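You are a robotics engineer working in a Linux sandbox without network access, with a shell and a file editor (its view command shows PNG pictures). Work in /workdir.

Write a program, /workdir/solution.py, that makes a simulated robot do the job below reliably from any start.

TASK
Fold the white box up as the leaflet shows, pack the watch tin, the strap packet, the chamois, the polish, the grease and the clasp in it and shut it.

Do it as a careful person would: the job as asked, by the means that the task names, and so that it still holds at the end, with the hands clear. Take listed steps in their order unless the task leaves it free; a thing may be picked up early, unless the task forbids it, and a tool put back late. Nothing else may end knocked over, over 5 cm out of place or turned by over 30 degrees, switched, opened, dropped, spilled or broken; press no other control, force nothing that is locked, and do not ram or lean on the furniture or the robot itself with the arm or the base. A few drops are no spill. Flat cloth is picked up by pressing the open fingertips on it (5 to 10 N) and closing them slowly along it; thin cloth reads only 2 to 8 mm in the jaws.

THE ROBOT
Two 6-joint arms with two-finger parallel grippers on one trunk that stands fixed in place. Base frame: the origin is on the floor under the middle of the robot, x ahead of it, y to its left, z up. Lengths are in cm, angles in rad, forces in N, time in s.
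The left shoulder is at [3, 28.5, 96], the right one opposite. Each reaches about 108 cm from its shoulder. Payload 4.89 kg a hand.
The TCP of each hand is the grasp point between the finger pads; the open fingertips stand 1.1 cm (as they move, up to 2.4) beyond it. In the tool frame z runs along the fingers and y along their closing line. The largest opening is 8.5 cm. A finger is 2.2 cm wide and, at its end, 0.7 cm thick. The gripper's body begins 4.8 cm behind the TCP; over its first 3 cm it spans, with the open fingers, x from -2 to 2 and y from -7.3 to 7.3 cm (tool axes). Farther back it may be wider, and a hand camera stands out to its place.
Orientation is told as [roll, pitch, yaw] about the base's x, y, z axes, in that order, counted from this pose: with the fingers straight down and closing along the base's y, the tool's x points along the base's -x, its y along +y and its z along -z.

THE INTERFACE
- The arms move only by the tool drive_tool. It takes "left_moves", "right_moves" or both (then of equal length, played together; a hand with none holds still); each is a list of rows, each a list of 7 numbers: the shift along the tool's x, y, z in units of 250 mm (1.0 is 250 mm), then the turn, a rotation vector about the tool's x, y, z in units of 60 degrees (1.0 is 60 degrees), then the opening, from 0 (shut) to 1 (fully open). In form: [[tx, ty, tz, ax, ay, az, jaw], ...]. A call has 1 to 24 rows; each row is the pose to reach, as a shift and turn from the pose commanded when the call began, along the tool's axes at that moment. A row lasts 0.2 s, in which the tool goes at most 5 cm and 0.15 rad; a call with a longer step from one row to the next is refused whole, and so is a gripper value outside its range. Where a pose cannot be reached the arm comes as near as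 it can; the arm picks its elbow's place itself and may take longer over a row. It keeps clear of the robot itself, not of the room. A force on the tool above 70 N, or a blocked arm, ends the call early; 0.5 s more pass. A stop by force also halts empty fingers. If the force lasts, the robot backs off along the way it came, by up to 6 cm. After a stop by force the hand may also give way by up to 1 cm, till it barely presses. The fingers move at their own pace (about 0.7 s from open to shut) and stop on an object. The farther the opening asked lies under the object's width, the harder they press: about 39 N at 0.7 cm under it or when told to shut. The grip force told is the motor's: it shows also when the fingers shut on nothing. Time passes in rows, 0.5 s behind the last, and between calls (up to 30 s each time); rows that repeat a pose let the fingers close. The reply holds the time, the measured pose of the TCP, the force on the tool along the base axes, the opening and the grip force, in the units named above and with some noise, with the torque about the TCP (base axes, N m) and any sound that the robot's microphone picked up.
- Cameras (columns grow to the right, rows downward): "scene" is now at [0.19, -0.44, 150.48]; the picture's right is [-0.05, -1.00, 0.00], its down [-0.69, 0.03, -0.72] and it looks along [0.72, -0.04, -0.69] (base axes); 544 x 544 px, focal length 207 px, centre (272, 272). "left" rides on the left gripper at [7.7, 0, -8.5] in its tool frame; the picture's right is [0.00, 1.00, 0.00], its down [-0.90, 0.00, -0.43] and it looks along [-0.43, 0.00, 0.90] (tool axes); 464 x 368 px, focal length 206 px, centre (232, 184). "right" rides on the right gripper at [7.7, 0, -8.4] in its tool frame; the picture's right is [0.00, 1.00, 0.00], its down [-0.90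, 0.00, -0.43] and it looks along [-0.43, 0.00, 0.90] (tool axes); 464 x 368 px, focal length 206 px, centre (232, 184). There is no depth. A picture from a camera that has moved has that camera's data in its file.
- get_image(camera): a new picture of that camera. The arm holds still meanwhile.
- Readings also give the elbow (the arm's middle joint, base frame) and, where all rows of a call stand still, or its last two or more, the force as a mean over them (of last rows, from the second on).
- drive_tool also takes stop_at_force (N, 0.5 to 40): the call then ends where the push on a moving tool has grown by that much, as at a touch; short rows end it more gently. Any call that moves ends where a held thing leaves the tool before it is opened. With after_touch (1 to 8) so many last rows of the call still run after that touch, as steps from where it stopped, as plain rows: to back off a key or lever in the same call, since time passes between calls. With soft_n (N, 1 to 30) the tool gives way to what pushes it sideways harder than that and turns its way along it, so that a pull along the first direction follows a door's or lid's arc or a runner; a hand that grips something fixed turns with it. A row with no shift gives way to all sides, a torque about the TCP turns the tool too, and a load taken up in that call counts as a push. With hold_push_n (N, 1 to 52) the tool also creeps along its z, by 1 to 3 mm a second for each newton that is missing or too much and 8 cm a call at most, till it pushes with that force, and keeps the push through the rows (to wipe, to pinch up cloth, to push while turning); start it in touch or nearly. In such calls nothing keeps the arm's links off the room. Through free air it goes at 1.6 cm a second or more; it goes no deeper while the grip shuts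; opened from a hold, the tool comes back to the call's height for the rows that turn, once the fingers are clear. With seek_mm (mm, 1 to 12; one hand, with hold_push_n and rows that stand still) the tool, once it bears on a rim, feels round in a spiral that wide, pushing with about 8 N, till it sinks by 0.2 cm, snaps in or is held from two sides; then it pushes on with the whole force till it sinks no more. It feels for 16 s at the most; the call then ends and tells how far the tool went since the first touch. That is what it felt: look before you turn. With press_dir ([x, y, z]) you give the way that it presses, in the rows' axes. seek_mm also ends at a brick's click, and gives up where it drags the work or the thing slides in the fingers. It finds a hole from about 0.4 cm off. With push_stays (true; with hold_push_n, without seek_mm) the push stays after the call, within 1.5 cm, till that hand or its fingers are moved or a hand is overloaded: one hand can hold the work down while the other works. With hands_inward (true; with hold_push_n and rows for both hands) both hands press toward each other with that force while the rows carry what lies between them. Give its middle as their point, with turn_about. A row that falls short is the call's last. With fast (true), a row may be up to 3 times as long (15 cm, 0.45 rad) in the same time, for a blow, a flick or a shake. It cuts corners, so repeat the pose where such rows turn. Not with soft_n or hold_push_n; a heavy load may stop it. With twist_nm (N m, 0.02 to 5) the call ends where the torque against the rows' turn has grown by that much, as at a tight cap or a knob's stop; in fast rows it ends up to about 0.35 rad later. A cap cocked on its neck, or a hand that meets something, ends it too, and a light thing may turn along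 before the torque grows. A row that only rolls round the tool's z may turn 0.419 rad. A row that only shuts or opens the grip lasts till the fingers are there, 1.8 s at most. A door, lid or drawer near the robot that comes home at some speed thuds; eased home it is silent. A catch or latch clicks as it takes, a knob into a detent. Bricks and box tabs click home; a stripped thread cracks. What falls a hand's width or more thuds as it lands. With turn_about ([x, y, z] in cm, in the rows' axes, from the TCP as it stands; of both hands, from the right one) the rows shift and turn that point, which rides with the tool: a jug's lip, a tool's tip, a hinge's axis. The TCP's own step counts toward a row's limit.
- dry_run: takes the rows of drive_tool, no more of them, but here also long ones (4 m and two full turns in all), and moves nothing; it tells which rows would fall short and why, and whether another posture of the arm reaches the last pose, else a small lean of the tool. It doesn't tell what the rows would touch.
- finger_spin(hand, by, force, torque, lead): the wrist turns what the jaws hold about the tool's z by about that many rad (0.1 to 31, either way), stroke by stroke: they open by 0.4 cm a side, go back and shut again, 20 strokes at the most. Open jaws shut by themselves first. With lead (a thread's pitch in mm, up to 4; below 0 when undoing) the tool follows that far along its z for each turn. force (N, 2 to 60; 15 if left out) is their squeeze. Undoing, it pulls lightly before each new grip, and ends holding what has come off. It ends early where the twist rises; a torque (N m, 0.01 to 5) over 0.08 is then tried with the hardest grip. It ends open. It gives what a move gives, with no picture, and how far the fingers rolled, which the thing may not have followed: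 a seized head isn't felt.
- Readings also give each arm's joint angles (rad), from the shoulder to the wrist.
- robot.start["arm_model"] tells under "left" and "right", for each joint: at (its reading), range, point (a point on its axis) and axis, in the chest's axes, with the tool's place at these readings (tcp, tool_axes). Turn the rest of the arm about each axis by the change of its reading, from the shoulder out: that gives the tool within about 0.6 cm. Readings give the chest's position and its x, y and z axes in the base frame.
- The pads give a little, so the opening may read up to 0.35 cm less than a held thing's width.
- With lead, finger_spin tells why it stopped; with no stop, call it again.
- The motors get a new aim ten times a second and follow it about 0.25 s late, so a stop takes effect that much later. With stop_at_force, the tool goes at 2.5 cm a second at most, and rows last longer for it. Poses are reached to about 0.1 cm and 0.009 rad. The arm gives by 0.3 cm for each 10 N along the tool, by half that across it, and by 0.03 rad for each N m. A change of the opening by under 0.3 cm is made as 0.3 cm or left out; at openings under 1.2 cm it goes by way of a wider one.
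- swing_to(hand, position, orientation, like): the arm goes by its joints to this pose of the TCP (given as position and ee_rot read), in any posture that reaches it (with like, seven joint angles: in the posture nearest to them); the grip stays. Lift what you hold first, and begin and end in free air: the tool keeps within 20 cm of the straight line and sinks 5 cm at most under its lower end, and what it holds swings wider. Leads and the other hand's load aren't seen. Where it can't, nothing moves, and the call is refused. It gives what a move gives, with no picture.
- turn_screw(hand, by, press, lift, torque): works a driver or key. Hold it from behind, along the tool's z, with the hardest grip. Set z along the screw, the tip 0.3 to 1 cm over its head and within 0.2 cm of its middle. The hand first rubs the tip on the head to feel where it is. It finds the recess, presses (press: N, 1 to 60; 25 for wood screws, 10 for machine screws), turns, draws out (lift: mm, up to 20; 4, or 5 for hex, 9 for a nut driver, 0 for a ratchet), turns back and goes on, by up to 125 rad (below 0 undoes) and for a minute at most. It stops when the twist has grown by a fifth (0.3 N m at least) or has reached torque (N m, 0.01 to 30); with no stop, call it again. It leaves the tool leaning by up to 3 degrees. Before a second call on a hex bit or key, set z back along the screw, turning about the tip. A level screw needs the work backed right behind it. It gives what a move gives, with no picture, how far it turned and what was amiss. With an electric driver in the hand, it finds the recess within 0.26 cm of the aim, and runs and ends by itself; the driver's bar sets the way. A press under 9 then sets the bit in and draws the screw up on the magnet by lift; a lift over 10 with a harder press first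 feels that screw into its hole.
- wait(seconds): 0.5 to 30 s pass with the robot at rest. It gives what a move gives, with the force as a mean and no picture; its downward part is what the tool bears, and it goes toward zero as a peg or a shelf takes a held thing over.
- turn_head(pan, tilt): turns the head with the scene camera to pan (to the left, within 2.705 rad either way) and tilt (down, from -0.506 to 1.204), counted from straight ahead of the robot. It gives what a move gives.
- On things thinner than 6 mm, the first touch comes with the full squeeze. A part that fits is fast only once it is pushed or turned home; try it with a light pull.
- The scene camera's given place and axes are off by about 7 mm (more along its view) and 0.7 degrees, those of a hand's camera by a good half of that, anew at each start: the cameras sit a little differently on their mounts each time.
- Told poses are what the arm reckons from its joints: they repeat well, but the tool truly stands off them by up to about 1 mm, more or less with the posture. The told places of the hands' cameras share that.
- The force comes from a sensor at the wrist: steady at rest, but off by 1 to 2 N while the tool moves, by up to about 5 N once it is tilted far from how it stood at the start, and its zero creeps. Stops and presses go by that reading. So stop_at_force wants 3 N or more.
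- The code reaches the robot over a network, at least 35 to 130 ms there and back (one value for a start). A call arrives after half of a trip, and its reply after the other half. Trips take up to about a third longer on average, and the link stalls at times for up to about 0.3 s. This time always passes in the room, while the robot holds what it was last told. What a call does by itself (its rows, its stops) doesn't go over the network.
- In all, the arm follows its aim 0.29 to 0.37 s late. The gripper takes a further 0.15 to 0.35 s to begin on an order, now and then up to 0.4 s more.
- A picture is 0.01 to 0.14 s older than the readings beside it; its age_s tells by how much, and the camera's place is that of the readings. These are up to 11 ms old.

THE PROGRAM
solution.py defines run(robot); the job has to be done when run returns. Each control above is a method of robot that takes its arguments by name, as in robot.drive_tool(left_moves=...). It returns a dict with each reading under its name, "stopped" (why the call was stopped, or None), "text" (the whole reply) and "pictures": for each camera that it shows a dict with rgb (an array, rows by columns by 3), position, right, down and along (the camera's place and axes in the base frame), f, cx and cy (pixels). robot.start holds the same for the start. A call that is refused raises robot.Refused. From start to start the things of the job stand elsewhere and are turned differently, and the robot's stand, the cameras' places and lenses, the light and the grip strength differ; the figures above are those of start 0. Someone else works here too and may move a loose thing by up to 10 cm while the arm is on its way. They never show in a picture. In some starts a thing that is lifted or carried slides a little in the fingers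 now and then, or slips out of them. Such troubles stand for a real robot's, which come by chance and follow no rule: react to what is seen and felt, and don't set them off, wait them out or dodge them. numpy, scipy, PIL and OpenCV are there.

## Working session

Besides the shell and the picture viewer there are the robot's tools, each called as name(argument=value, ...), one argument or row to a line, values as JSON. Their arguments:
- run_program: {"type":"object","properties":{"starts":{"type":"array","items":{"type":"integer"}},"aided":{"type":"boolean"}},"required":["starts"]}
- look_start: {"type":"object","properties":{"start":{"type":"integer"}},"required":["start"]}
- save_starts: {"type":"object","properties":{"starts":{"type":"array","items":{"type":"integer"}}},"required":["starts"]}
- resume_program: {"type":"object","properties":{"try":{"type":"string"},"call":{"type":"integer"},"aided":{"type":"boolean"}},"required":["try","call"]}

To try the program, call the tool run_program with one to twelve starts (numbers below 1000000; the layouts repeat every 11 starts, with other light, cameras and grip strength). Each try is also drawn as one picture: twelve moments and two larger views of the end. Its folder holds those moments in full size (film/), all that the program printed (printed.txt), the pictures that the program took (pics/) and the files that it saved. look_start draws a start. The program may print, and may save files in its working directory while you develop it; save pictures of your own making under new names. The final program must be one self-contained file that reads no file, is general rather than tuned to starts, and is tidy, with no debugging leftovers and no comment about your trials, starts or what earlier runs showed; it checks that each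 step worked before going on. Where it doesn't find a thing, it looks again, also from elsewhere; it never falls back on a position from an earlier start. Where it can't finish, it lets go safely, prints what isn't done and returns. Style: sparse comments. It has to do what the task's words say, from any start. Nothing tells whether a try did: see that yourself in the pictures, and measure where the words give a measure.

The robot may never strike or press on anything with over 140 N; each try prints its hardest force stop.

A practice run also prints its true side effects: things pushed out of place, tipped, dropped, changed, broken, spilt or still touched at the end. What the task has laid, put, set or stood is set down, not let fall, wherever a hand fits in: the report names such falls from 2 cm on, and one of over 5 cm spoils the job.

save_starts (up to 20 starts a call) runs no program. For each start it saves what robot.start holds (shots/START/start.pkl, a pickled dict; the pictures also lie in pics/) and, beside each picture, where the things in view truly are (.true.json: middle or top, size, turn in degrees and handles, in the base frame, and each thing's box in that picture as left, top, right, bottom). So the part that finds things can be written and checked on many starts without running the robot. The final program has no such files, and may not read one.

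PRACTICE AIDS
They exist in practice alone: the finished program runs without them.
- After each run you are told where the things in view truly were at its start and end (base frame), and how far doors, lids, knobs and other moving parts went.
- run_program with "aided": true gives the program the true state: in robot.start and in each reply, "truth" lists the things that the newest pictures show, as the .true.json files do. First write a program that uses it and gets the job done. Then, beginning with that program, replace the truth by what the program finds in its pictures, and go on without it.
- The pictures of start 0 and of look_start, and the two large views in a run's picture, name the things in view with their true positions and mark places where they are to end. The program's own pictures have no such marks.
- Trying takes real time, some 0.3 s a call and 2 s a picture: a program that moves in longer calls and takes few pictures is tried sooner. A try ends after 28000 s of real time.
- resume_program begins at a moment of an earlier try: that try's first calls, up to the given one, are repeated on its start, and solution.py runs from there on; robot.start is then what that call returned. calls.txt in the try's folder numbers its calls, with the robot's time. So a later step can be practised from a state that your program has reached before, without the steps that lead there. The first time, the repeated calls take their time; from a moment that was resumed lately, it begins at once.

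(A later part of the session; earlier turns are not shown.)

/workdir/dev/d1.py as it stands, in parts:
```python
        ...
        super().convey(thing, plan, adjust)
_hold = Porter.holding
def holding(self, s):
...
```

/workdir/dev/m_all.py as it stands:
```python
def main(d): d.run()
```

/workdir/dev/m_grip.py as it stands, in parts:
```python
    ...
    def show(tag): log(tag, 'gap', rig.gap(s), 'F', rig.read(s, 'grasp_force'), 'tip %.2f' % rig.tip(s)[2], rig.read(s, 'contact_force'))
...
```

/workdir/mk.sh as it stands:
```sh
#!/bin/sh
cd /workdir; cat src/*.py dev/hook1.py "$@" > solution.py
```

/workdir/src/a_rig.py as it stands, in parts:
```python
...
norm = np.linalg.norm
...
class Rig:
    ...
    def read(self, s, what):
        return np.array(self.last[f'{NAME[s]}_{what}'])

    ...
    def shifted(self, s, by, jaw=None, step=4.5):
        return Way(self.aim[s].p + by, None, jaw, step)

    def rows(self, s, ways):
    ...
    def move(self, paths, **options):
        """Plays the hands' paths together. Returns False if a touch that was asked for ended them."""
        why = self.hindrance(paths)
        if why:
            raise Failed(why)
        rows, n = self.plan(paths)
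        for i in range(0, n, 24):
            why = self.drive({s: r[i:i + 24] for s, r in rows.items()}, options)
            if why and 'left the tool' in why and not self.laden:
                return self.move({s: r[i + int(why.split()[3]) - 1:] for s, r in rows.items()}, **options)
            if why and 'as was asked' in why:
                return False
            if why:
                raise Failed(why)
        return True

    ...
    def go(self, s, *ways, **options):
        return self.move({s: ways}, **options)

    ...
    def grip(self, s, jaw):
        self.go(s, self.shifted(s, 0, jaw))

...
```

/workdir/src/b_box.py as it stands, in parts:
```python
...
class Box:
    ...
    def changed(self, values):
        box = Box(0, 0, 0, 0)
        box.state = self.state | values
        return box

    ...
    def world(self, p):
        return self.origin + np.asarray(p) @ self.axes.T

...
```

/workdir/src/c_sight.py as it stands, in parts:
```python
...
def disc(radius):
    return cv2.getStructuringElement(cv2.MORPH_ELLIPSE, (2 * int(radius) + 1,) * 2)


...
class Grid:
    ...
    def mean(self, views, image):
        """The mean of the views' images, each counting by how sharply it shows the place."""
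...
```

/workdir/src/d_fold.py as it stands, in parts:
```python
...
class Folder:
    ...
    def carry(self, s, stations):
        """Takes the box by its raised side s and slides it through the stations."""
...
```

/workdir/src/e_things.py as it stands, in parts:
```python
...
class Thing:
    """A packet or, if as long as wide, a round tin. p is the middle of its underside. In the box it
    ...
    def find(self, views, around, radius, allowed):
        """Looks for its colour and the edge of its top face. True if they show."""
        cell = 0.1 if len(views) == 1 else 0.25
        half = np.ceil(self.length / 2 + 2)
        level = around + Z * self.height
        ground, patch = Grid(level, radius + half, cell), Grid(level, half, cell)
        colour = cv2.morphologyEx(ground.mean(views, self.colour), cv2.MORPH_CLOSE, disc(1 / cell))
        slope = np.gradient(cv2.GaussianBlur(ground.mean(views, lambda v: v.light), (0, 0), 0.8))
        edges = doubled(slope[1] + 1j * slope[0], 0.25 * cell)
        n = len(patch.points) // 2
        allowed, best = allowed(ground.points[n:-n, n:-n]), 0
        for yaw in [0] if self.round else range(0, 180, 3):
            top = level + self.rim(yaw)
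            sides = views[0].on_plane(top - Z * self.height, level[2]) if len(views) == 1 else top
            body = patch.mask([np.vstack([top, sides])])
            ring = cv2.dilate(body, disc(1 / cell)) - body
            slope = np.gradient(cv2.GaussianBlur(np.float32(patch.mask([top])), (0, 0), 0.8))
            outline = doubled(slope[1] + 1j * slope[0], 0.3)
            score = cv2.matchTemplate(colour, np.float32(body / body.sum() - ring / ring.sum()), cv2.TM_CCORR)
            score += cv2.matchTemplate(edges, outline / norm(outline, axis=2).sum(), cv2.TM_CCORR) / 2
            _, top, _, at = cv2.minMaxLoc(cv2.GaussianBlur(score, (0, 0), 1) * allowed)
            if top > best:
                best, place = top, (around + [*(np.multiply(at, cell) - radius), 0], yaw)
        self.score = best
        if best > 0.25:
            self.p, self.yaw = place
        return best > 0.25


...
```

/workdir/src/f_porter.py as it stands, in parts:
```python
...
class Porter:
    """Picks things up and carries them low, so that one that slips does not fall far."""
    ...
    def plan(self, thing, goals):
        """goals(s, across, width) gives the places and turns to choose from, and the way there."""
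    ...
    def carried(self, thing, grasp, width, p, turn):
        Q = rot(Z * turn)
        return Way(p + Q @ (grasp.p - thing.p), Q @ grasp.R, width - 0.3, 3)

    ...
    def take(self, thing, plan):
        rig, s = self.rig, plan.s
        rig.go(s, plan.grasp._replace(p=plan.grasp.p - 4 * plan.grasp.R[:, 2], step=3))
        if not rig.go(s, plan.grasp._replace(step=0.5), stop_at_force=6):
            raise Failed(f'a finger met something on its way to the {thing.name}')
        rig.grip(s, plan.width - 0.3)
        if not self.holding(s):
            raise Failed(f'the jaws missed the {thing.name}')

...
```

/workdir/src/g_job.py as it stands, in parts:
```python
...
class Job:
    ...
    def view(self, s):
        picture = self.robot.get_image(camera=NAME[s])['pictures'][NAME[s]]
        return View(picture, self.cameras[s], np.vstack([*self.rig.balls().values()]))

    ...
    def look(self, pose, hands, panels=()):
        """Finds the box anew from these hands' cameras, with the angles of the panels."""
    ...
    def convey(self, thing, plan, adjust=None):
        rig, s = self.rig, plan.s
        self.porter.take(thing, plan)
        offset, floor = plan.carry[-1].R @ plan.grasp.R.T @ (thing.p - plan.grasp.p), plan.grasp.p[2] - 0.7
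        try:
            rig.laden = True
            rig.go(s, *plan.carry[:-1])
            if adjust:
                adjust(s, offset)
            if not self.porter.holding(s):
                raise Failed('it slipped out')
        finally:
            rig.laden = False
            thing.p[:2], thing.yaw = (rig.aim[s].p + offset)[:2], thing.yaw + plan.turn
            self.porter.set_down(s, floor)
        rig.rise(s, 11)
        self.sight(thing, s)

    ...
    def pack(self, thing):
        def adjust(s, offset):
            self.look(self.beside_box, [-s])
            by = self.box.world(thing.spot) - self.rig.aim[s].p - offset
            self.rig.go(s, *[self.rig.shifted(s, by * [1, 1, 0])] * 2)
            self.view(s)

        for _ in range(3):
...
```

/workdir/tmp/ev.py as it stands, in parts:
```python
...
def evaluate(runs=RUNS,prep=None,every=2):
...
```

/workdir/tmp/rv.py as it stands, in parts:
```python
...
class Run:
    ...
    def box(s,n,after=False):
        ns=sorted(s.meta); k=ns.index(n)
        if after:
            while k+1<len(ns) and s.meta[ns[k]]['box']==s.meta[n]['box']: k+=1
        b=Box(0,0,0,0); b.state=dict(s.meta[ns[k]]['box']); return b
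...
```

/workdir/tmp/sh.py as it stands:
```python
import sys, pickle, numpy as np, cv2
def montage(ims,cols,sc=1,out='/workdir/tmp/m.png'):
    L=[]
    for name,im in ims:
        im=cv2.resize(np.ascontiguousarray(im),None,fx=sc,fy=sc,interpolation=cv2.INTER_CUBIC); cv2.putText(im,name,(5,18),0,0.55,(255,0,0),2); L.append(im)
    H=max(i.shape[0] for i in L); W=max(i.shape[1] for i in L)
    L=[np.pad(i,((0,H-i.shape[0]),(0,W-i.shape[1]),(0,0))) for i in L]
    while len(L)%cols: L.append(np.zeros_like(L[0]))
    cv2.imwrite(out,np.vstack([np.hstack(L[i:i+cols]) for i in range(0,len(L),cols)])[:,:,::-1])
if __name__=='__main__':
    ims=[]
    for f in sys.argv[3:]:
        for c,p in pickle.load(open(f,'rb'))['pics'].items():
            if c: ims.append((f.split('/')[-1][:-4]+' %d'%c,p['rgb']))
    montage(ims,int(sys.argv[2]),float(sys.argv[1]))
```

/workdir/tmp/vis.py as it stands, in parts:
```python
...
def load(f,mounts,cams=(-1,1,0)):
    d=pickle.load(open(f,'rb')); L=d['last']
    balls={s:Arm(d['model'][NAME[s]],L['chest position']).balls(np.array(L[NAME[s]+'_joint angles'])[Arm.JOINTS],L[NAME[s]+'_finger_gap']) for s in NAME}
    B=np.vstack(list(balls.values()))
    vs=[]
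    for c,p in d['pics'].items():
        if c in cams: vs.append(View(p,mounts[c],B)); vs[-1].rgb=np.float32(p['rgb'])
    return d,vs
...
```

```bash
cd /workdir; python3 - <<'E'
def sub(f,a,b):
    s=open(f).read(); assert s.count(a)==1,(f,a,s.count(a)); open(f,'w').write(s.replace(a,b))
sub('src/e_things.py',"colour = cv2.morphologyEx(ground.mean(views, self.colour), cv2.MORPH_CLOSE, disc(1 / cell))","colour = ground.mean(views, self.colour)")
sub('tmp/th3.py',"colour = cv2.morphologyEx(ground.mean(views, self.colour), cv2.MORPH_CLOSE, disc(1 / cell))","colour = ground.mean(views, self.colour)")
sub('src/e_things.py','''True if they show."""
        cell = 0.1 if len(views) == 1 else 0.25
''','''Returns how well they show."""
        cell, least = (0.1, 0.48) if len(views) == 1 else (0.25, 0.33)
''')
sub('src/e_things.py',"allowed(ground.points[n:-n, n:-n]), 0","allowed(ground.points[n:-n, n:-n]), least")
sub('src/e_things.py','''                best, place = top, (around + [*(np.multiply(at, cell) - radius), 0], yaw)
        self.score = best
        if best > 0.25:
            self.p, self.yaw = place
        return best > 0.25
''','''                best, self.p, self.yaw = top, around + [*(np.multiply(at, cell) - radius), 0], yaw
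        return best if best > least else 0
''')
sub('src/f_porter.py','''        rig.grip(s, plan.width - 0.3)
''','''        for under in (0.3, 0.65):
            if rig.read(s, 'grasp_force') < 13:
                rig.grip(s, plan.width - under)
''')
sub('src/f_porter.py',"Q @ grasp.R, width - 0.3, 3)","Q @ grasp.R, width, 3)")
sub('src/g_job.py',"rig.go(s, *plan.carry[:-1])","rig.go(s, *[way._replace(jaw=None) for way in plan.carry[:-1]])")
sub('src/a_rig.py','''                return self.move({s: r[i + int(why.split()[3]) - 1:] for s, r in rows.items()}, **options)
''','''                done = min(i + max(1, int(why.split()[3]) - 1), n - 1)
                return self.move({s: r[done:] for s, r in rows.items()}, **options)
''')
sub('src/g_job.py','''            self.look(self.beside_box, [-s])
            by = self.box.world(thing.spot) - self.rig.aim[s].p - offset
            self.rig.go(s, *[self.rig.shifted(s, by * [1, 1, 0])] * 2)
            self.view(s)
''','''            before = self.box.changed({})
            self.look(self.beside_box, [-s])
            if norm(self.box.world(thing.spot) - before.world(thing.spot)) < 0.9:
                self.box.state |= before.state
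            by = self.box.world(thing.spot) - self.rig.aim[s].p - offset
            self.rig.go(s, *[self.rig.shifted(s, by * [1, 1, 0])] * 2)
''')
sub('dev/d1.py',"_hold = Porter.holding","""_find = Thing.find
def find(self, *a):
    self.score = _find(self, *a); return self.score
Thing.find = find
_hold = Porter.holding""")
E
grep -n "quality" src/*.py; cat runs/051_start*/log.txt | grep "touch 15" | awk '{print $3}' | tr '\n' ' '; grep -h "^ q" runs/05[01]*/log.txt | cut -c1-110
```

```text
src/g_job.py:109:        self.quality, box = max(fits, key=lambda found: found[0])
src/g_job.py:110:        if self.quality < 0.36:
src/g_job.py:138:        self.quality = fit(box, views + more, PLACE | dict(z=1), mounts, (9, 6, 4, 3, 2, 2))
src/g_job.py:139:        if self.quality < 0.8:
74.52 74.52 74.58 74.54 74.5 74.52 74.53 74.54 74.51 74.58 74.56 74.54 74.55 74.57 74.57 74.59 74.58 74.58 74.53 74.52 74.52 74.52 74.53 74.53 74.49 74.56 74.51 74.55 74.57  q 0.97 x=79.37 y=-10.16 z=74.06 yaw=11.85 [ 59.75 -64.25] [124.   55.5] err [0.08 0.03 0.06] 0.1  [ 0.08  0.3
 q 0.96 x=79.44 y=-3.08 z=74.01 yaw=343.15 [ 59.75 -53.75] [124.   65.5] err [0.13 0.06 0.01] 0.1  [ 0.28 -0.2
 q 0.98 x=75.30 y=-19.48 z=74.21 yaw=343.45 [ 59.75 -70.25] [123.5  45.5] err [-0.07 -0.11  0.21] 0.1  [-0.31 
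 q 0.93 x=79.06 y=-5.53 z=74.06 yaw=353.83 [ 59.75 -58.75] [124.   60.5] err [-0.16  0.15  0.06] 0.0  [ 0.55  
 q 0.97 x=79.34 y=-11.51 z=74.09 yaw=160.91 [ 64.25 -68.75] [128.5  50.5] err [0.05 0.03 0.09] 0.1  [ 0.09 -0.
```

```bash
cd /workdir; ./mk.sh dev/d1.py dev/m_all.py; cd tmp; cat > ev2.py <<'E'
import ev
from ev import *
evaluate(['051_start10'],every=1)
old=Run.box
def box(s,n,after=False):
    b=old(s,n,after); b.state['z']=74.0; return b
Run.box=box
print(); evaluate(['051_start10'],every=1)
E
python3 ev2.py
```

```text
adj+1  n= 3 q min 0.72 mean 0.73 | mean [ 0.15 -0.1   0.38] rms [0.15 0.1  0.38] max [0.17 0.11 0.45]
adj-1  n= 3 q min 0.65 mean 0.68 | mean [ 0.14 -0.04 -0.24] rms [0.14 0.04 0.24] max [0.14 0.05 0.27]
flat   n= 5 q min 0.96 mean 0.97 | mean [-0.07 -0.06  0.07] rms [0.07 0.07 0.16] max [0.08 0.08 0.21]
lid    n=22 q min 0.38 mean 0.73 | mean [ 0.13 -0.07 -0.05] rms [0.13 0.08 0.13] max [0.16 0.14 0.21]
shut   n= 1 q min 0.94 mean 0.94 | mean [ 0.17 -0.09 -0.01] rms [0.17 0.09 0.01] max [0.17 0.09 0.01]
tray   n=22 q min 0.59 mean 0.86 | mean [ 0.07 -0.1  -0.04] rms [0.08 0.12 0.24] max [0.16 0.25 0.4 ]
wall   n= 2 q min 0.48 mean 0.65 | mean [ 0.05 -0.04  0.1 ] rms [0.05 0.04 0.1 ] max [0.06 0.04 0.11]

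adj+1  n= 3 q min 0.69 mean 0.72 | mean [ 0.02 -0.13  0.37] rms [0.02 0.13 0.37] max [0.03 0.14 0.43]
adj-1  n= 3 q min 0.65 mean 0.68 | mean [ 0.19 -0.07 -0.29] rms [0.2  0.07 0.29] max [0.24 0.08 0.36]
flat   n= 5 q min 0.86 mean 0.92 | mean [-0.09 -0.09  0.06] rms [0.09 0.1  0.18] max [0.12 0.13 0.24]
lid    n=22 q min 0.35 mean 0.67 | mean [ 0.05 -0.1  -0.18] rms [0.06 0.11 0.24] max [0.08 0.17 0.31]
shut   n= 1 q min 0.88 mean 0.88 | mean [ 0.11 -0.13  0.07] rms [0.11 0.13 0.07] max [0.11 0.13 0.07]
tray   n=22 q min 0.49 mean 0.73 | mean [ 0.07  0.06 -0.  ] rms [0.08 0.13 0.25] max [0.14 0.24 0.47]
wall   n= 2 q min 0.50 mean 0.65 | mean [-0.06 -0.04 -0.03] rms [0.06 0.05 0.03] max [0.06 0.07 0.04]
```

```bash
cd /workdir; ./mk.sh dev/d1.py dev/m_all.py; sed -i "s/^sol.Porter.holding=.*/sol.Porter.holding=lambda self,s: self.rig.aim[s].jaw<6.1 and self.rig.gap(s)>1.5/" dev/fake.py; python3 dev/fake.py 1 | tail -3
```

```text
   convey left tilt 0 jaw 5.2 turn -82 to [73.7 -0.2 77. ] 6
The box is folded, packed and shut.
t 602.7 calls 263 cpu 8
```

run_program(
  starts=[110,113,114,115,117,118,112,119],
  aided=true,
)

```text
start 110: the program ran to its end; ended at 734 s after 378 calls; force stops 0; side effects: none; picture: runs/053_start110/film.png
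truly, at the start (base frame, cm): white box middle [75.9, -7.0, 74.1], turned -23.0 degrees; watch tin middle [98.1, -51.0, 75.1], turned 47.0 degrees; white box inside top [76.0, -6.9, 74.3], turned -23.0 degrees; strap packet middle [82.6, -52.8, 74.9], turned 75.0 degrees; chamois middle [81.9, 33.1, 74.8], turned 13.0 degrees; polish middle [77.0, -35.9, 74.9], turned -19.0 degrees; grease middle [93.8, 29.4, 74.9], turned 21.0 degrees; clasp middle [66.9, 22.6, 74.8], turned -130.0 degrees; white box left back ear middle [68.6, 8.0, 74.1], turned to 0.0 degrees (shut 90.0, open 0.0); white box left lid wing middle [73.7, 17.7, 74.1], turned to 0.0 degrees (shut 90.0, open 0.0); white box left side middle [64.3, -2.2, 74.1], turned to 0.0 degrees (shut 90.0, open 0.0); white box lid middle [84.3, 12.9, 74.1], turned to 0.0 degrees (shut 90.0, open 0.0); white box back wall middle [80.2, 3.2, 74.1], turned to -0.0 degrees (shut 90.0, open 0.0); white box inner wall middle [69.6, -22.3, 74.1], turned to -0.0 degrees (shut 90.0, open 0.0); white box wall top middle [70.6, -19.8, 74.1], turned to -0.0 degrees (shut 90.0, open 0.0); white box lid flap middle [88.2, 22.3, 74.1], turned to 0.0 degrees (shut 90.0, open 0.0)
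truly, at the end (base frame, cm): white box left lid wing middle [70.5, 9.8, 76.9], turned to 93.6 degrees (shut 90.0, open 0.0); white box right lid wing middle [70.1, -9.4, 76.9], turned to 92.7 degrees (shut 90.0, open 0.0); white box left side middle [70.1, 10.3, 76.6], turned to 91.5 degrees (shut 90.0, open 0.0); white box right side middle [69.6, -10.0, 76.6], turned to 89.8 degrees (shut 90.0, open 0.0); white box lid middle [70.6, 0.2, 78.8], turned to 93.6 degrees (shut 90.0, open 0.0); white box back wall middle [78.6, 0.0, 76.6], turned to 87.4 degrees (shut 90.0, open 0.0); white box wall top middle [61.5, 0.4, 78.9], turned to 94.8 degrees (shut 90.0, open 0.0); white box inner wall middle [61.9, 0.4, 76.5], turned to 84.3 degrees (shut 90.0, open 0.0); white box front wall middle [61.2, 0.4, 76.6], turned to 89.4 degrees (shut 90.0, open 0.0); leaflet middle [108.5, -10.7, 87.3], turned -91.0 degrees
truly, parts that move: white box left back ear turns from 90 (shut) to 0 (open) degrees: 0 at the start, -72.5 to 168.5 on the way, 89.5 at the end; white box left lid wing turns from 90 (shut) to 0 (open) degrees: 0 at the start, -0.2 to 172 on the way, 93.6 at the end; white box left side turns from 90 (shut) to 0 (open) degrees: 0 at the start, 0 to 160.2 on the way, 91.5 at the end; white box lid turns from 90 (shut) to 0 (open) degrees: 0 at the start, -1.3 to 93.6 on the way, 93.6 at the end; white box back wall turns from 90 (shut) to 0 (open) degrees: -0 at the start, -0.6 to 89.9 on the way, 87.4 at the end; white box inner wall turns from 90 (shut) to 0 (open) degrees: -0 at the start, -0 to 110.1 on the way, 84.3 at the end; white box wall top turns from 90 (shut) to 0 (open) degrees: -0 at the start, -0 to 97.6 on the way, 94.8 at the end; white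 box lid flap turns from 90 (shut) to 0 (open) degrees: 0 at the start, 0 to 118.5 on the way, 86 at the end
The box is folded, packed and shut.

start 113: the program ran to its end; ended at 870 s after 431 calls; force stops 0; side effects: none; picture: runs/053_start113/film.png
truly, at the start (base frame, cm): white box middle [79.3, -10.1, 74.1], turned 12.0 degrees; watch tin middle [97.5, -44.2, 75.1], turned -96.0 degrees; white box inside top [79.3, -10.0, 74.3], turned 12.0 degrees; strap packet middle [82.0, -37.4, 74.9], turned 64.0 degrees; chamois middle [95.7, 23.8, 74.8], turned -155.0 degrees; polish middle [62.0, -10.2, 74.9], turned -176.0 degrees; grease middle [76.6, 43.3, 74.9], turned 162.0 degrees; clasp middle [75.6, 29.5, 74.8], turned -126.0 degrees; white box lid flap middle [72.8, 20.9, 74.1], turned to 0.0 degrees (shut 90.0, open 0.0); white box left side middle [67.0, -12.7, 74.1], turned to 0.0 degrees (shut 90.0, open 0.0); white box lid middle [74.9, 11.0, 74.1], turned to 0.0 degrees (shut 90.0, open 0.0); white box left lid wing middle [63.5, 9.0, 74.1], turned to 0.0 degrees (shut 90.0, open 0.0); white box left front ear middle [69.4, -23.7, 74.1], turned to -0.0 degrees (shut 90.0, open 0.0); white box left back ear middle [64.8, -1.9, 74.1], turned to 0.0 degrees (shut 90.0, open 0.0); white box right lid wing middle [86.2, 13.7, 74.1], turned to 0.0 degrees (shut 90.0, open 0.0); white box back wall middle [77.1, 0.7, 74.1], turned to -0.0 degrees (shut 90.0, open 0.0)
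truly, at the end (base frame, cm): white box left lid wing middle [70.3, 9.7, 77.0], turned to 93.8 degrees (shut 90.0, open 0.0); white box left side middle [69.9, 10.2, 76.6], turned to 91.5 degrees (shut 90.0, open 0.0); white box right lid wing middle [70.2, -9.5, 77.0], turned to 92.8 degrees (shut 90.0, open 0.0); white box right side middle [69.8, -10.1, 76.6], turned to 89.3 degrees (shut 90.0, open 0.0); white box lid middle [70.5, 0.1, 78.8], turned to 93.4 degrees (shut 90.0, open 0.0); white box back wall middle [78.6, 0.1, 76.6], turned to 87.4 degrees (shut 90.0, open 0.0); white box wall top middle [61.5, 0.1, 78.9], turned to 90.9 degrees (shut 90.0, open 0.0); white box inner wall middle [61.8, 0.1, 76.6], turned to 89.7 degrees (shut 90.0, open 0.0); white box front wall middle [61.2, 0.1, 76.6], turned to 89.5 degrees (shut 90.0, open 0.0); leaflet middle [111.2, -6.6, 87.3], turned -89.0 degrees
truly, parts that move: white box lid flap turns from 90 (shut) to 0 (open) degrees: 0 at the start, -0.4 to 117.7 on the way, 84.8 at the end; white box left side turns from 90 (shut) to 0 (open) degrees: 0 at the start, 0 to 148.8 on the way, 91.5 at the end; white box lid turns from 90 (shut) to 0 (open) degrees: 0 at the start, -1.2 to 93.4 on the way, 93.4 at the end; white box left lid wing turns from 90 (shut) to 0 (open) degrees: 0 at the start, 0 to 172 on the way, 93.8 at the end; white box left front ear turns from 90 (shut) to 0 (open) degrees: -0 at the start, -31.7 to 155.3 on the way, 89.6 at the end; white box left back ear turns from 90 (shut) to 0 (open) degrees: 0 at the start, -31.7 to 167.4 on the way, 89.5 at the end; white box right lid wing turns from 90 (shut) to 0 (open) degrees: 0 at the start, 0 to 172 on the way, 92.8 at the end;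 white box back wall turns from 90 (shut) to 0 (open) degrees: -0 at the start, -0.2 to 88.5 on the way, 87.4 at the end
Trying to set the clasp aside: the jaws missed the clasp.
Trying to shut the lid: the lid stays open.
Trying to shut the lid: the lid stays open.
The box is folded, packed and shut.

start 114: the program ran to its end; ended at 575 s after 290 calls; force stops 0; side effects: none; picture: runs/053_start114/film.png
truly, at the start (base frame, cm): white box middle [80.7, -9.0, 74.1], turned -11.0 degrees; watch tin middle [93.6, -30.7, 75.1], turned 118.0 degrees; white box inside top [80.7, -8.9, 74.3], turned -11.0 degrees; strap packet middle [76.3, -36.2, 74.9], turned 7.0 degrees; chamois middle [92.9, 36.3, 74.8], turned -180.0 degrees; polish middle [91.5, -42.2, 74.9], turned 163.0 degrees; grease middle [70.0, 37.4, 74.9], turned -24.0 degrees; clasp middle [66.6, 12.9, 74.8], turned -37.0 degrees; white box left front ear middle [66.2, -17.7, 74.1], turned to -0.0 degrees (shut 90.0, open 0.0); white box left lid wing middle [73.5, 14.7, 74.1], turned to 0.0 degrees (shut 90.0, open 0.0); white box inner wall middle [77.5, -25.2, 74.1], turned to -0.0 degrees (shut 90.0, open 0.0); white box left side middle [68.3, -6.6, 74.1], turned to 0.0 degrees (shut 90.0, open 0.0); white box wall top middle [78.0, -22.6, 74.1], turned to -0.0 degrees (shut 90.0, open 0.0); white box front wall middle [78.5, -19.9, 74.1], turned to -0.0 degrees (shut 90.0, open 0.0); white box left back ear middle [70.5, 4.2, 74.1], turned to 0.0 degrees (shut 90.0, open 0.0); white box lid flap middle [86.7, 22.1, 74.1], turned to 0.0 degrees (shut 90.0, open 0.0)
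truly, at the end (base frame, cm): white box middle [70.1, 0.2, 74.1], turned -90.0 degrees; watch tin middle [76.9, -35.7, 76.0], turned 148.0 degrees; white box inside top [70.3, 0.2, 74.3], turned -90.0 degrees; strap packet middle [75.2, -32.4, 74.9], turned 22.0 degrees; chamois middle [92.9, 36.3, 74.8], turned -180.0 degrees; polish middle [91.5, -42.2, 74.9], turned 163.0 degrees; grease middle [70.0, 37.4, 74.9], turned -24.0 degrees; clasp middle [76.5, 32.0, 74.8], turned -19.0 degrees; white box left side middle [70.1, 10.3, 76.6], turned to 91.5 degrees (shut 90.0, open 0.0); white box right side middle [70.1, -10.0, 76.6], turned to 89.8 degrees (shut 90.0, open 0.0); white box left lid wing middle [82.9, 9.8, 86.0], turned to 93.3 degrees (shut 90.0, open 0.0); white box right lid wing middle [82.9, -9.5, 86.0], turned to 92.3 degrees (shut 90.0, open 0.0); white box left back ear middle [78.5, 7.6, 76.5], turned to 89.1 degrees (shut 90.0, open 0.0); white box right back ear middle [78.4, -7.3, 76.6], turned to 89.4 degrees (shut 90.0, open 0.0); white box wall top middle [61.8, 0.2, 78.9], turned to 94.6 degrees (shut 90.0, open 0.0); white box front wall middle [61.4, 0.2, 76.6], turned to 89.4 degrees (shut 90.0, open 0.0)
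truly, parts that move: white box left front ear turns from 90 (shut) to 0 (open) degrees: -0 at the start, -46.4 to 156.8 on the way, 89.6 at the end; white box left lid wing turns from 90 (shut) to 0 (open) degrees: 0 at the start, 0 to 172 on the way, 93.3 at the end; white box inner wall turns from 90 (shut) to 0 (open) degrees: -0 at the start, -0 to 110.5 on the way, 84.5 at the end; white box left side turns from 90 (shut) to 0 (open) degrees: 0 at the start, 0 to 152.9 on the way, 91.5 at the end; white box wall top turns from 90 (shut) to 0 (open) degrees: -0 at the start, -0 to 94.7 on the way, 94.6 at the end; white box front wall turns from 90 (shut) to 0 (open) degrees: -0 at the start, -0 to 90.5 on the way, 89.4 at the end; white box left back ear turns from 90 (shut) to 0 (open) degrees: 0 at the start, -46.4 to 167.8 on the way, 89.1 at the end; white box lid flap turns from 90 (shut) to 0 (open) degrees: 0 at the start, 0 to 119.3 on the way, 60.5 at the end
Trying to pack the watch tin: stopped in row 8 (right hand): the held thing left the tool; the commanded pose is now the measured one.
Trying to pack the watch tin: a finger met something on its way to the watch tin.
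Trying to pack the watch tin: a finger met something on its way to the watch tin.
Trying to pack the watch tin: a finger met something on its way to the watch tin.
Not done: pack the watch tin; pack the strap packet; pack the chamois; pack the polish; pack the grease; pack the clasp; shut the lid

start 115: the program ran to its end; ended at 747 s after 382 calls; force stops 0; side effects: none; picture: runs/053_start115/film.png
truly, at the start (base frame, cm): white box middle [78.4, 0.1, 74.1], turned -14.0 degrees; watch tin middle [94.3, -27.8, 75.1], turned -13.0 degrees; white box inside top [78.5, 0.3, 74.3], turned -14.0 degrees; strap packet middle [79.2, -29.9, 74.9], turned 124.0 degrees; chamois middle [92.4, 44.6, 74.8], turned 43.0 degrees; polish middle [69.9, -30.1, 74.9], turned -115.0 degrees; grease middle [100.0, 31.4, 74.9], turned -34.0 degrees; clasp middle [67.0, 23.3, 74.8], turned 156.0 degrees; white box left lid wing middle [72.7, 24.3, 74.1], turned to 0.0 degrees (shut 90.0, open 0.0); white box left back ear middle [69.0, 13.9, 74.1], turned to 0.0 degrees (shut 90.0, open 0.0); white box inner wall middle [74.3, -15.8, 74.1], turned to -0.0 degrees (shut 90.0, open 0.0); white box lid middle [83.8, 21.1, 74.1], turned to 0.0 degrees (shut 90.0, open 0.0); white box left side middle [66.3, 3.3, 74.1], turned to 0.0 degrees (shut 90.0, open 0.0); white box wall top middle [75.0, -13.2, 74.1], turned to -0.0 degrees (shut 90.0, open 0.0); white box back wall middle [81.2, 10.9, 74.1], turned to -0.0 degrees (shut 90.0, open 0.0); white box left front ear middle [63.5, -7.6, 74.1], turned to -0.0 degrees (shut 90.0, open 0.0)
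truly, at the end (base frame, cm): white box left lid wing middle [73.7, 9.7, 77.0], turned to 92.7 degrees (shut 90.0, open 0.0); white box right lid wing middle [73.5, -9.5, 77.0], turned to 92.1 degrees (shut 90.0, open 0.0); white box left side middle [73.3, 10.2, 76.6], turned to 91.5 degrees (shut 90.0, open 0.0); white box right side middle [73.1, -10.0, 76.6], turned to 89.8 degrees (shut 90.0, open 0.0); white box lid middle [73.9, 0.1, 78.8], turned to 93.4 degrees (shut 90.0, open 0.0); white box back wall middle [82.0, 0.0, 76.6], turned to 87.4 degrees (shut 90.0, open 0.0); white box wall top middle [64.9, 0.2, 78.9], turned to 94.7 degrees (shut 90.0, open 0.0); white box inner wall middle [65.2, 0.2, 76.5], turned to 84.4 degrees (shut 90.0, open 0.0); white box front wall middle [64.5, 0.2, 76.6], turned to 89.4 degrees (shut 90.0, open 0.0)
truly, parts that move: white box left lid wing turns from 90 (shut) to 0 (open) degrees: 0 at the start, 0 to 172 on the way, 92.7 at the end; white box left back ear turns from 90 (shut) to 0 (open) degrees: 0 at the start, -46.4 to 170.6 on the way, 89.5 at the end; white box inner wall turns from 90 (shut) to 0 (open) degrees: -0 at the start, -0 to 110.6 on the way, 84.4 at the end; white box lid turns from 90 (shut) to 0 (open) degrees: 0 at the start, -1.3 to 93.4 on the way, 93.4 at the end; white box left side turns from 90 (shut) to 0 (open) degrees: 0 at the start, 0 to 153 on the way, 91.5 at the end; white box wall top turns from 90 (shut) to 0 (open) degrees: -0 at the start, -0 to 94.7 on the way, 94.7 at the end; white box back wall turns from 90 (shut) to 0 (open) degrees: -0 at the start, -0.2 to 88.5 on the way, 87.4 at the end; white box left front ear turns from 90 (shut) to 0 (open) degrees: -0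 at the start, -46.4 to 156.6 on the way, 89.6 at the end
The box is folded, packed and shut.

start 117: the program ran to its end; ended at 770 s after 382 calls; force stops 0; side effects: none; picture: runs/053_start117/film.png
truly, at the start (base frame, cm): white box middle [80.0, -16.5, 74.1], turned 20.0 degrees; watch tin middle [69.3, -40.9, 75.1], turned 115.0 degrees; white box inside top [79.9, -16.4, 74.3], turned 20.0 degrees; strap packet middle [89.1, -53.3, 74.9], turned 77.0 degrees; chamois middle [86.5, 20.1, 74.8], turned 157.0 degrees; polish middle [94.5, -39.4, 74.9], turned 37.0 degrees; grease middle [94.9, 4.8, 74.9], turned -38.0 degrees; clasp middle [84.6, 27.1, 74.8], turned -130.0 degrees; white box left side middle [68.2, -20.8, 74.1], turned to 0.0 degrees (shut 90.0, open 0.0); white box left front ear middle [72.0, -31.4, 74.1], turned to -0.0 degrees (shut 90.0, open 0.0); white box left back ear middle [64.5, -10.4, 74.1], turned to 0.0 degrees (shut 90.0, open 0.0); white box front wall middle [83.7, -27.0, 74.1], turned to -0.0 degrees (shut 90.0, open 0.0); white box wall top middle [84.7, -29.6, 74.1], turned to -0.0 degrees (shut 90.0, open 0.0)
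truly, at the end (base frame, cm): white box left lid wing middle [70.6, 10.2, 76.9], turned to 93.2 degrees (shut 90.0, open 0.0); white box right lid wing middle [70.4, -9.0, 76.9], turned to 91.5 degrees (shut 90.0, open 0.0); white box left side middle [70.2, 10.7, 76.6], turned to 91.5 degrees (shut 90.0, open 0.0); white box right side middle [70.0, -9.5, 76.6], turned to 89.8 degrees (shut 90.0, open 0.0); white box lid middle [70.8, 0.6, 78.8], turned to 93.9 degrees (shut 90.0, open 0.0); white box back wall middle [78.8, 0.6, 76.6], turned to 87.5 degrees (shut 90.0, open 0.0); white box wall top middle [61.7, 0.7, 78.9], turned to 94.9 degrees (shut 90.0, open 0.0); white box lid flap middle [62.6, 0.7, 76.6], turned to 85.8 degrees (shut 90.0, open 0.0); white box inner wall middle [62.1, 0.7, 76.5], turned to 84.3 degrees (shut 90.0, open 0.0); white box front wall middle [61.4, 0.7, 76.6], turned to 89.4 degrees (shut 90.0, open 0.0)
truly, parts that move: white box left side turns from 90 (shut) to 0 (open) degrees: 0 at the start, 0 to 153.1 on the way, 91.5 at the end; white box left front ear turns from 90 (shut) to 0 (open) degrees: -0 at the start, -47.1 to 155.4 on the way, 89.6 at the end; white box left back ear turns from 90 (shut) to 0 (open) degrees: 0 at the start, -47 to 168.6 on the way, 89.5 at the end; white box front wall turns from 90 (shut) to 0 (open) degrees: -0 at the start, -0 to 90.5 on the way, 89.4 at the end; white box wall top turns from 90 (shut) to 0 (open) degrees: -0 at the start, -0 to 94.9 on the way, 94.9 at the end; white box lid flap turns from 90 (shut) to 0 (open) degrees: 0 at the start, 0 to 118.3 on the way, 85.8 at the end; white box back wall turns from 90 (shut) to 0 (open) degrees: -0 at the start, -0.6 to 90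 on the way, 87.5 at the end; white box lid turns from 90 (shut) to 0 (open) degrees: 0 at the start, -1.2 to 93.9 on the way, 93.9 at the end
The box is folded, packed and shut.

start 118: the program ran to its end; ended at 757 s after 396 calls; force stops 0; side effects: none; picture: runs/053_start118/film.png
truly, at the start (base frame, cm): white box middle [82.5, 1.3, 74.1], turned -4.0 degrees; watch tin middle [97.3, -32.3, 75.1], turned -63.0 degrees; white box inside top [82.5, 1.4, 74.3], turned -4.0 degrees; strap packet middle [72.4, -22.6, 74.9], turned 122.0 degrees; chamois middle [91.1, 51.3, 74.8], turned 62.0 degrees; polish middle [66.3, -37.6, 74.9], turned 45.0 degrees; grease middle [82.1, 40.0, 74.9], turned -2.0 degrees; clasp middle [72.7, 37.4, 74.8], turned -96.0 degrees; white box left lid wing middle [72.6, 24.0, 74.1], turned to 0.0 degrees (shut 90.0, open 0.0); white box left front ear middle [69.1, -9.0, 74.1], turned to -0.0 degrees (shut 90.0, open 0.0); white box lid flap middle [84.9, 32.9, 74.1], turned to 0.0 degrees (shut 90.0, open 0.0); white box left back ear middle [70.8, 13.2, 74.1], turned to 0.0 degrees (shut 90.0, open 0.0); white box lid middle [84.1, 22.8, 74.1], turned to 0.0 degrees (shut 90.0, open 0.0); white box left side middle [70.0, 2.2, 74.1], turned to 0.0 degrees (shut 90.0, open 0.0); white box inner wall middle [81.3, -15.2, 74.1], turned to -0.0 degrees (shut 90.0, open 0.0); white box wall top middle [81.5, -12.5, 74.1], turned to -0.0 degrees (shut 90.0, open 0.0)
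truly, at the end (base frame, cm): white box right lid wing middle [70.2, -9.3, 76.9], turned to 92.7 degrees (shut 90.0, open 0.0); white box right side middle [69.7, -9.8, 76.6], turned to 89.8 degrees (shut 90.0, open 0.0); white box left lid wing middle [70.7, 9.9, 76.9], turned to 93.1 degrees (shut 90.0, open 0.0); white box left side middle [70.3, 10.4, 76.6], turned to 91.5 degrees (shut 90.0, open 0.0); white box lid middle [70.7, 0.3, 78.8], turned to 93.7 degrees (shut 90.0, open 0.0); white box back wall middle [78.8, 0.1, 76.6], turned to 87.4 degrees (shut 90.0, open 0.0); white box wall top middle [61.7, 0.6, 78.9], turned to 94.8 degrees (shut 90.0, open 0.0); white box inner wall middle [62.1, 0.6, 76.5], turned to 84.3 degrees (shut 90.0, open 0.0); white box front wall middle [61.4, 0.6, 76.6], turned to 89.4 degrees (shut 90.0, open 0.0); leaflet middle [109.8, 14.8, 87.3], turned -93.0 degrees
truly, parts that move: white box left lid wing turns from 90 (shut) to 0 (open) degrees: 0 at the start, -0.1 to 172 on the way, 93.1 at the end; white box left front ear turns from 90 (shut) to 0 (open) degrees: -0 at the start, -40.7 to 155.4 on the way, 89.6 at the end; white box lid flap turns from 90 (shut) to 0 (open) degrees: 0 at the start, -0.3 to 119 on the way, 85.9 at the end; white box left back ear turns from 90 (shut) to 0 (open) degrees: 0 at the start, -40.7 to 168.3 on the way, 89.5 at the end; white box lid turns from 90 (shut) to 0 (open) degrees: 0 at the start, -1.3 to 93.7 on the way, 93.7 at the end; white box left side turns from 90 (shut) to 0 (open) degrees: 0 at the start, 0 to 151.4 on the way, 91.5 at the end; white box inner wall turns from 90 (shut) to 0 (open) degrees: -0 at the start, -0 to 110.2 on the way, 84.3 at the end;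 white box wall top turns from 90 (shut) to 0 (open) degrees: -0 at the start, -0 to 97 on the way, 94.8 at the end
The box is folded, packed and shut.

start 112: the program ran to its end; ended at 773 s after 377 calls; force stops 0; side effects: none; picture: runs/053_start112/film.png
truly, at the start (base frame, cm): white box middle [82.4, -6.3, 74.1], turned 31.0 degrees; watch tin middle [78.4, -31.2, 75.1], turned -5.0 degrees; white box inside top [82.3, -6.2, 74.3], turned 31.0 degrees; strap packet middle [79.3, -42.6, 74.9], turned -50.0 degrees; chamois middle [72.8, 32.1, 74.8], turned -79.0 degrees; polish middle [90.6, -36.3, 74.9], turned 71.0 degrees; grease middle [82.8, 50.7, 74.9], turned -53.0 degrees; clasp middle [78.2, 39.6, 74.8], turned -70.0 degrees; white box lid flap middle [66.3, 21.0, 74.1], turned to 0.0 degrees (shut 90.0, open 0.0); white box lid middle [71.4, 12.3, 74.1], turned to -0.0 degrees (shut 90.0, open 0.0); white box left lid wing middle [61.3, 6.7, 74.1], turned to 0.0 degrees (shut 90.0, open 0.0); white box right lid wing middle [81.2, 18.5, 74.1], turned to 0.0 degrees (shut 90.0, open 0.0); white box back wall middle [76.8, 3.2, 74.1], turned to -0.0 degrees (shut 90.0, open 0.0); white box left back ear middle [66.0, -3.2, 74.1], turned to 0.0 degrees (shut 90.0, open 0.0); white box right back ear middle [87.6, 9.6, 74.1], turned to 0.0 degrees (shut 90.0, open 0.0); white box left side middle [71.6, -12.7, 74.1], turned to 0.0 degrees (shut 90.0, open 0.0)
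truly, at the end (base frame, cm): white box right lid wing middle [73.1, -9.4, 77.0], turned to 93.0 degrees (shut 90.0, open 0.0); white box left lid wing middle [73.1, 9.8, 77.0], turned to 93.0 degrees (shut 90.0, open 0.0); white box right side middle [72.6, -10.0, 76.6], turned to 89.4 degrees (shut 90.0, open 0.0); white box left side middle [72.7, 10.3, 76.6], turned to 91.5 degrees (shut 90.0, open 0.0); white box lid middle [73.4, 0.2, 78.9], turned to 92.9 degrees (shut 90.0, open 0.0); white box back wall middle [81.5, 0.1, 76.6], turned to 87.4 degrees (shut 90.0, open 0.0); white box wall top middle [64.3, 0.2, 78.9], turned to 92.2 degrees (shut 90.0, open 0.0); white box lid flap middle [65.2, 0.2, 76.9], turned to 86.7 degrees (shut 90.0, open 0.0); white box inner wall middle [64.7, 0.2, 76.6], turned to 87.0 degrees (shut 90.0, open 0.0); white box front wall middle [64.0, 0.2, 76.6], turned to 89.4 degrees (shut 90.0, open 0.0); leaflet middle [112.4, -8.9, 87.3], turned -88.0 degrees
truly, parts that move: white box lid flap turns from 90 (shut) to 0 (open) degrees: 0 at the start, -0.5 to 118.4 on the way, 86.7 at the end; white box lid turns from 90 (shut) to 0 (open) degrees: -0 at the start, -1.2 to 92.9 on the way, 92.9 at the end; white box left lid wing turns from 90 (shut) to 0 (open) degrees: 0 at the start, -0.1 to 172 on the way, 93 at the end; white box right lid wing turns from 90 (shut) to 0 (open) degrees: 0 at the start, -0.4 to 172 on the way, 93 at the end; white box back wall turns from 90 (shut) to 0 (open) degrees: -0 at the start, -0.6 to 89 on the way, 87.4 at the end; white box left back ear turns from 90 (shut) to 0 (open) degrees: 0 at the start, -39.2 to 169.3 on the way, 89.5 at the end; white box right back ear turns from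 90 (shut) to 0 (open) degrees: 0 at the start, -46.5 to 168 on the way, 89.4 at the end; white box left side turns from 90 (shut) to 0 (open) degrees: 0 at the start, 0 to 150.9 on the way, 91.5 at the end
The box is folded, packed and shut.

start 119: the program ran to its end; ended at 748 s after 378 calls; force stops 0; side effects: none; picture: runs/053_start119/film.png
truly, at the start (base frame, cm): white box middle [79.4, -11.5, 74.1], turned 161.0 degrees; watch tin middle [93.8, -41.9, 75.1], turned 161.0 degrees; white box inside top [79.4, -11.6, 74.3], turned 161.0 degrees; strap packet middle [78.9, -52.5, 74.9], turned 118.0 degrees; chamois middle [88.3, 31.0, 74.8], turned -20.0 degrees; polish middle [98.1, -49.2, 74.9], turned -106.0 degrees; grease middle [108.5, 15.1, 74.9], turned -146.0 degrees; clasp middle [69.7, 30.8, 74.8], turned -128.0 degrees; white box lid flap middle [69.0, -41.4, 74.1], turned to 0.0 degrees (shut 90.0, open 0.0); white box lid middle [72.3, -31.9, 74.1], turned to -0.0 degrees (shut 90.0, open 0.0); white box right lid wing middle [61.3, -28.4, 74.1], turned to 0.0 degrees (shut 90.0, open 0.0); white box left lid wing middle [83.2, -36.0, 74.1], turned to 0.0 degrees (shut 90.0, open 0.0); white box right front ear middle [71.3, 3.3, 74.1], turned to -0.0 degrees (shut 90.0, open 0.0); white box back wall middle [75.8, -21.9, 74.1], turned to -0.0 degrees (shut 90.0, open 0.0); white box right back ear middle [64.0, -17.8, 74.1], turned to 0.0 degrees (shut 90.0, open 0.0); white box right side middle [67.6, -7.3, 74.1], turned to 0.0 degrees (shut 90.0, open 0.0)
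truly, at the end (base frame, cm): white box left lid wing middle [73.3, 9.4, 77.0], turned to 93.5 degrees (shut 90.0, open 0.0); white box right lid wing middle [72.8, -9.8, 77.0], turned to 92.8 degrees (shut 90.0, open 0.0); white box left side middle [72.9, 9.9, 76.6], turned to 91.5 degrees (shut 90.0, open 0.0); white box right side middle [72.4, -10.4, 76.6], turned to 89.3 degrees (shut 90.0, open 0.0); white box lid middle [73.3, -0.2, 78.9], turned to 93.0 degrees (shut 90.0, open 0.0); white box back wall middle [81.4, -0.4, 76.6], turned to 87.4 degrees (shut 90.0, open 0.0); white box wall top middle [64.3, 0.0, 78.9], turned to 90.8 degrees (shut 90.0, open 0.0); white box lid flap middle [65.1, 0.0, 76.9], turned to 86.6 degrees (shut 90.0, open 0.0); white box inner wall middle [64.7, 0.0, 76.6], turned to 88.4 degrees (shut 90.0, open 0.0); white box front wall middle [63.9, 0.0, 76.6], turned to 89.4 degrees (shut 90.0, open 0.0); leaflet middle [116.1, -16.4, 87.3], turned -93.0 degrees
truly, parts that move: white box lid flap turns from 90 (shut) to 0 (open) degrees: 0 at the start, 0 to 118.7 on the way, 86.6 at the end; white box lid turns from 90 (shut) to 0 (open) degrees: -0 at the start, -1.2 to 93 on the way, 93 at the end; white box right lid wing turns from 90 (shut) to 0 (open) degrees: 0 at the start, -0.4 to 172 on the way, 92.8 at the end; white box left lid wing turns from 90 (shut) to 0 (open) degrees: 0 at the start, 0 to 172 on the way, 93.5 at the end; white box right front ear turns from 90 (shut) to 0 (open) degrees: -0 at the start, -37.6 to 155.2 on the way, 89.6 at the end; white box back wall turns from 90 (shut) to 0 (open) degrees: -0 at the start, -0.1 to 89.4 on the way, 87.4 at the end; white box right back ear turns from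 90 (shut) to 0 (open) degrees: 0 at the start, -37.5 to 169 on the way, 89.4 at the end; white box right side turns from 90 (shut) to 0 (open) degrees: 0 at the start, 0 to 150.4 on the way, 89.3 at the end
The box is folded, packed and shut.
```

```bash
cd /workdir; sed -n '/pack the watch tin/,$p' runs/053_start114/log.txt | cut -c1-150; echo; sed -n '/shut the lid/,$p' runs/053_start113/log.txt | cut -c1-200; grep -h "heard" runs/053*/log.txt | sort | uniq -c; grep -h "^ q" runs/053*/log.txt | sed 's/.*err//' | cut -c1-30
```

```text
== pack the watch tin call 237 t 503.6 cpu 28
 look 240 beside_box q 0.71 70.2 0.3 269.8 err [-0.08  0.11  0.1 ] -0.2 
   watch tin 242 score 1.09 [ 80.9 -44.5  74.1] [ 0.  -0.1] 0 
   convey right tilt 0 jaw 8.0 turn 90 to [68.29 -4.72 76.74] 6
    grip 5.36 18.2
  stopped 246 stopped in row 8 (right hand): the held thing left the tool; the commanded 
    grip 5.04 0.0
FAILED stopped in row 8 (right hand): the held thing left the tool; the commanded pose is now the measured one ['pack:1479', 'convey:1572', 'convey:13
== pack the watch tin call 252 t 525.4 cpu 29
 look 255 beside_box q 0.72 70.2 0.2 269.9 err [0.02 0.13 0.1 ] -0.1 
   watch tin 257 score 1.05 [ 77.43 -35.58  74.1 ] [ 0.53 -0.08] 0 
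   watch tin 259 score 0.99 [ 77.43 -35.78  74.1 ] [ 0.53 -0.28] 0 
   convey right tilt 0 jaw 8.0 turn 75 to [68.32 -4.82 76.74] 6
FAILED a finger met something on its way to the watch tin ['pack:1479', 'convey:1572', 'convey:1331', 'take:1108']
== pack the watch tin call 266 t 544.2 cpu 30
 look 269 beside_box q 0.71 70.2 0.2 269.8 err [-0.02  0.12  0.1 ] -0.2 
   watch tin 271 score 0.94 [ 77.53 -35.98  74.1 ] [ 0.63 -0.38] 0 
   convey right tilt 0 jaw 8.0 turn 90 to [68.3  -4.77 76.74] 6
FAILED a finger met something on its way to the watch tin ['pack:1479', 'convey:1572', 'convey:1331', 'take:1108']
== pack the watch tin call 278 t 559.9 cpu 30
 look 281 beside_box q 0.72 70.2 0.2 269.8 err [-0.02  0.09  0.1 ] -0.2 
   watch tin 283 score 0.94 [ 77.53 -35.98  74.1 ] [ 0.63 -0.38] 0 
   convey right tilt 0 jaw 8.0 turn 90 to [68.27 -4.77 76.74] 6
FAILED a finger met something on its way to the watch tin ['pack:1479', 'convey:1572', 'convey:1331', 'take:1108']
end 290 575.4 cpu 31

== shut the lid call 376 t 731.4 cpu 37
 look 379 beside_box q 0.75 70.1 -0.2 -91.6 lid=37 back=40 err [ 0.09 -0.07  0.16] 0.4 
 look 393 beside_box q 0.58 70.1 -0.2 -91.4 lid=31 back=84 err [ 0.08 -0.03  0.16] -0.4 lid=31/93 ELf=81/90 ELb=93/90 ERf=84/90
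FAILED the lid stays open ['shut:1493']
== shut the lid call 395 t 778.4 cpu 43
 look 398 beside_box q 0.48 70.1 -0.1 -91.4 lid=30 back=86 err [ 0.01 -0.04  0.16] -0.4 lid=30/93 ELf=81/90 ELb=93/90 ERf=84/90
 look 412 beside_box q 0.60 69.9 -0.1 -90.8 lid=31 back=85 err [ 0.11 -0.07  0.16] 0.2 lid=31/93 ELf=81/90 ELb=93/90 ERf=84/90
FAILED the lid stays open ['shut:1493']
== shut the lid call 414 t 827.8 cpu 48
 look 417 beside_box q 0.89 70.0 -0.1 -90.8 lid=94 back=87 err [ 0.07 -0.04  0.16] 0.2 ELf=81/90 ELb=93/90 ERf=84/90
 look 431 beside_box q 0.92 69.8 -0.0 -90.1 lid=94 back=87 err [ 0.14 -0.02  0.16] -0.1 ELf=81/90 ELb=93/90 ERf=84/90
end 431 870.3 cpu 52
      8    heard: click, click
 [ 0.06 -0.02  0.01] 0.4  [-0.
 [-0.02  0.09  0.2 ] -0.4  [ 0
 [-0.   -0.13  0.16] 0.1  [-0.
 [0.13 0.01 0.1 ] -0.0  [ 0.17
 [-0.01 -0.03  0.12] -0.3  [ 0
 [ 0.02 -0.02 -0.04] -0.2  [-0
 [ 0.02 -0.03  0.1 ] -0.3  [ 0
 [-0.01  0.12  0.17] 0.1  [-0.
```

```bash
cd /workdir; python3 tmp/rv.py 053_start114 1 2 r242 r257 && cp tmp/m.png tmp/m1.png; python3 tmp/rv.py 053_start113 1 2 392 393; python3 - <<'E'
import cv2,numpy as np
cv2.imwrite('/workdir/tmp/m.png',np.vstack([cv2.imread('/workdir/tmp/m1.png'),cv2.imread('/workdir/tmp/m.png')]))
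import pickle
m={v['n']:v for v in pickle.load(open('/workdir/runs/053_start114/meta.pkl','rb'))}
for n in (242,257,283): print(m[n]['truth']['watch tin'],m[n]['truth'].get('strap packet'))
E
```

```text
{'name': 'watch tin', 'centre': [80.9, -44.4, 75.1], 'size': [5.4, 5.4, 2.1], 'yaw': 108.0, 'tilt': 0, 'foot_top_z': [74.0, 76.1]} {'name': 'strap packet', 'centre': [76.3, -36.2, 74.9], 'size': [10.0, 2.8, 1.8], 'yaw': 7.0, 'tilt': 0, 'foot_top_z': [74.0, 75.8]}
{'name': 'watch tin', 'centre': [76.9, -35.5, 76.0], 'size': [5.4, 5.4, 2.1], 'yaw': 149.0, 'tilt': 24, 'foot_top_z': [73.5, 78.5]} {'name': 'strap packet', 'centre': [75.2, -32.4, 74.9], 'size': [10.0, 2.8, 1.8], 'yaw': 22.0, 'tilt': 0, 'foot_top_z': [74.0, 75.8]}
{'name': 'watch tin', 'centre': [76.9, -35.6, 76.0], 'size': [5.4, 5.4, 2.1], 'yaw': 148.0, 'tilt': 24, 'foot_top_z': [73.5, 78.4]} {'name': 'strap packet', 'centre': [75.2, -32.4, 74.9], 'size': [10.0, 2.8, 1.8], 'yaw': 22.0, 'tilt': 0, 'foot_top_z': [74.0, 75.8]}
```

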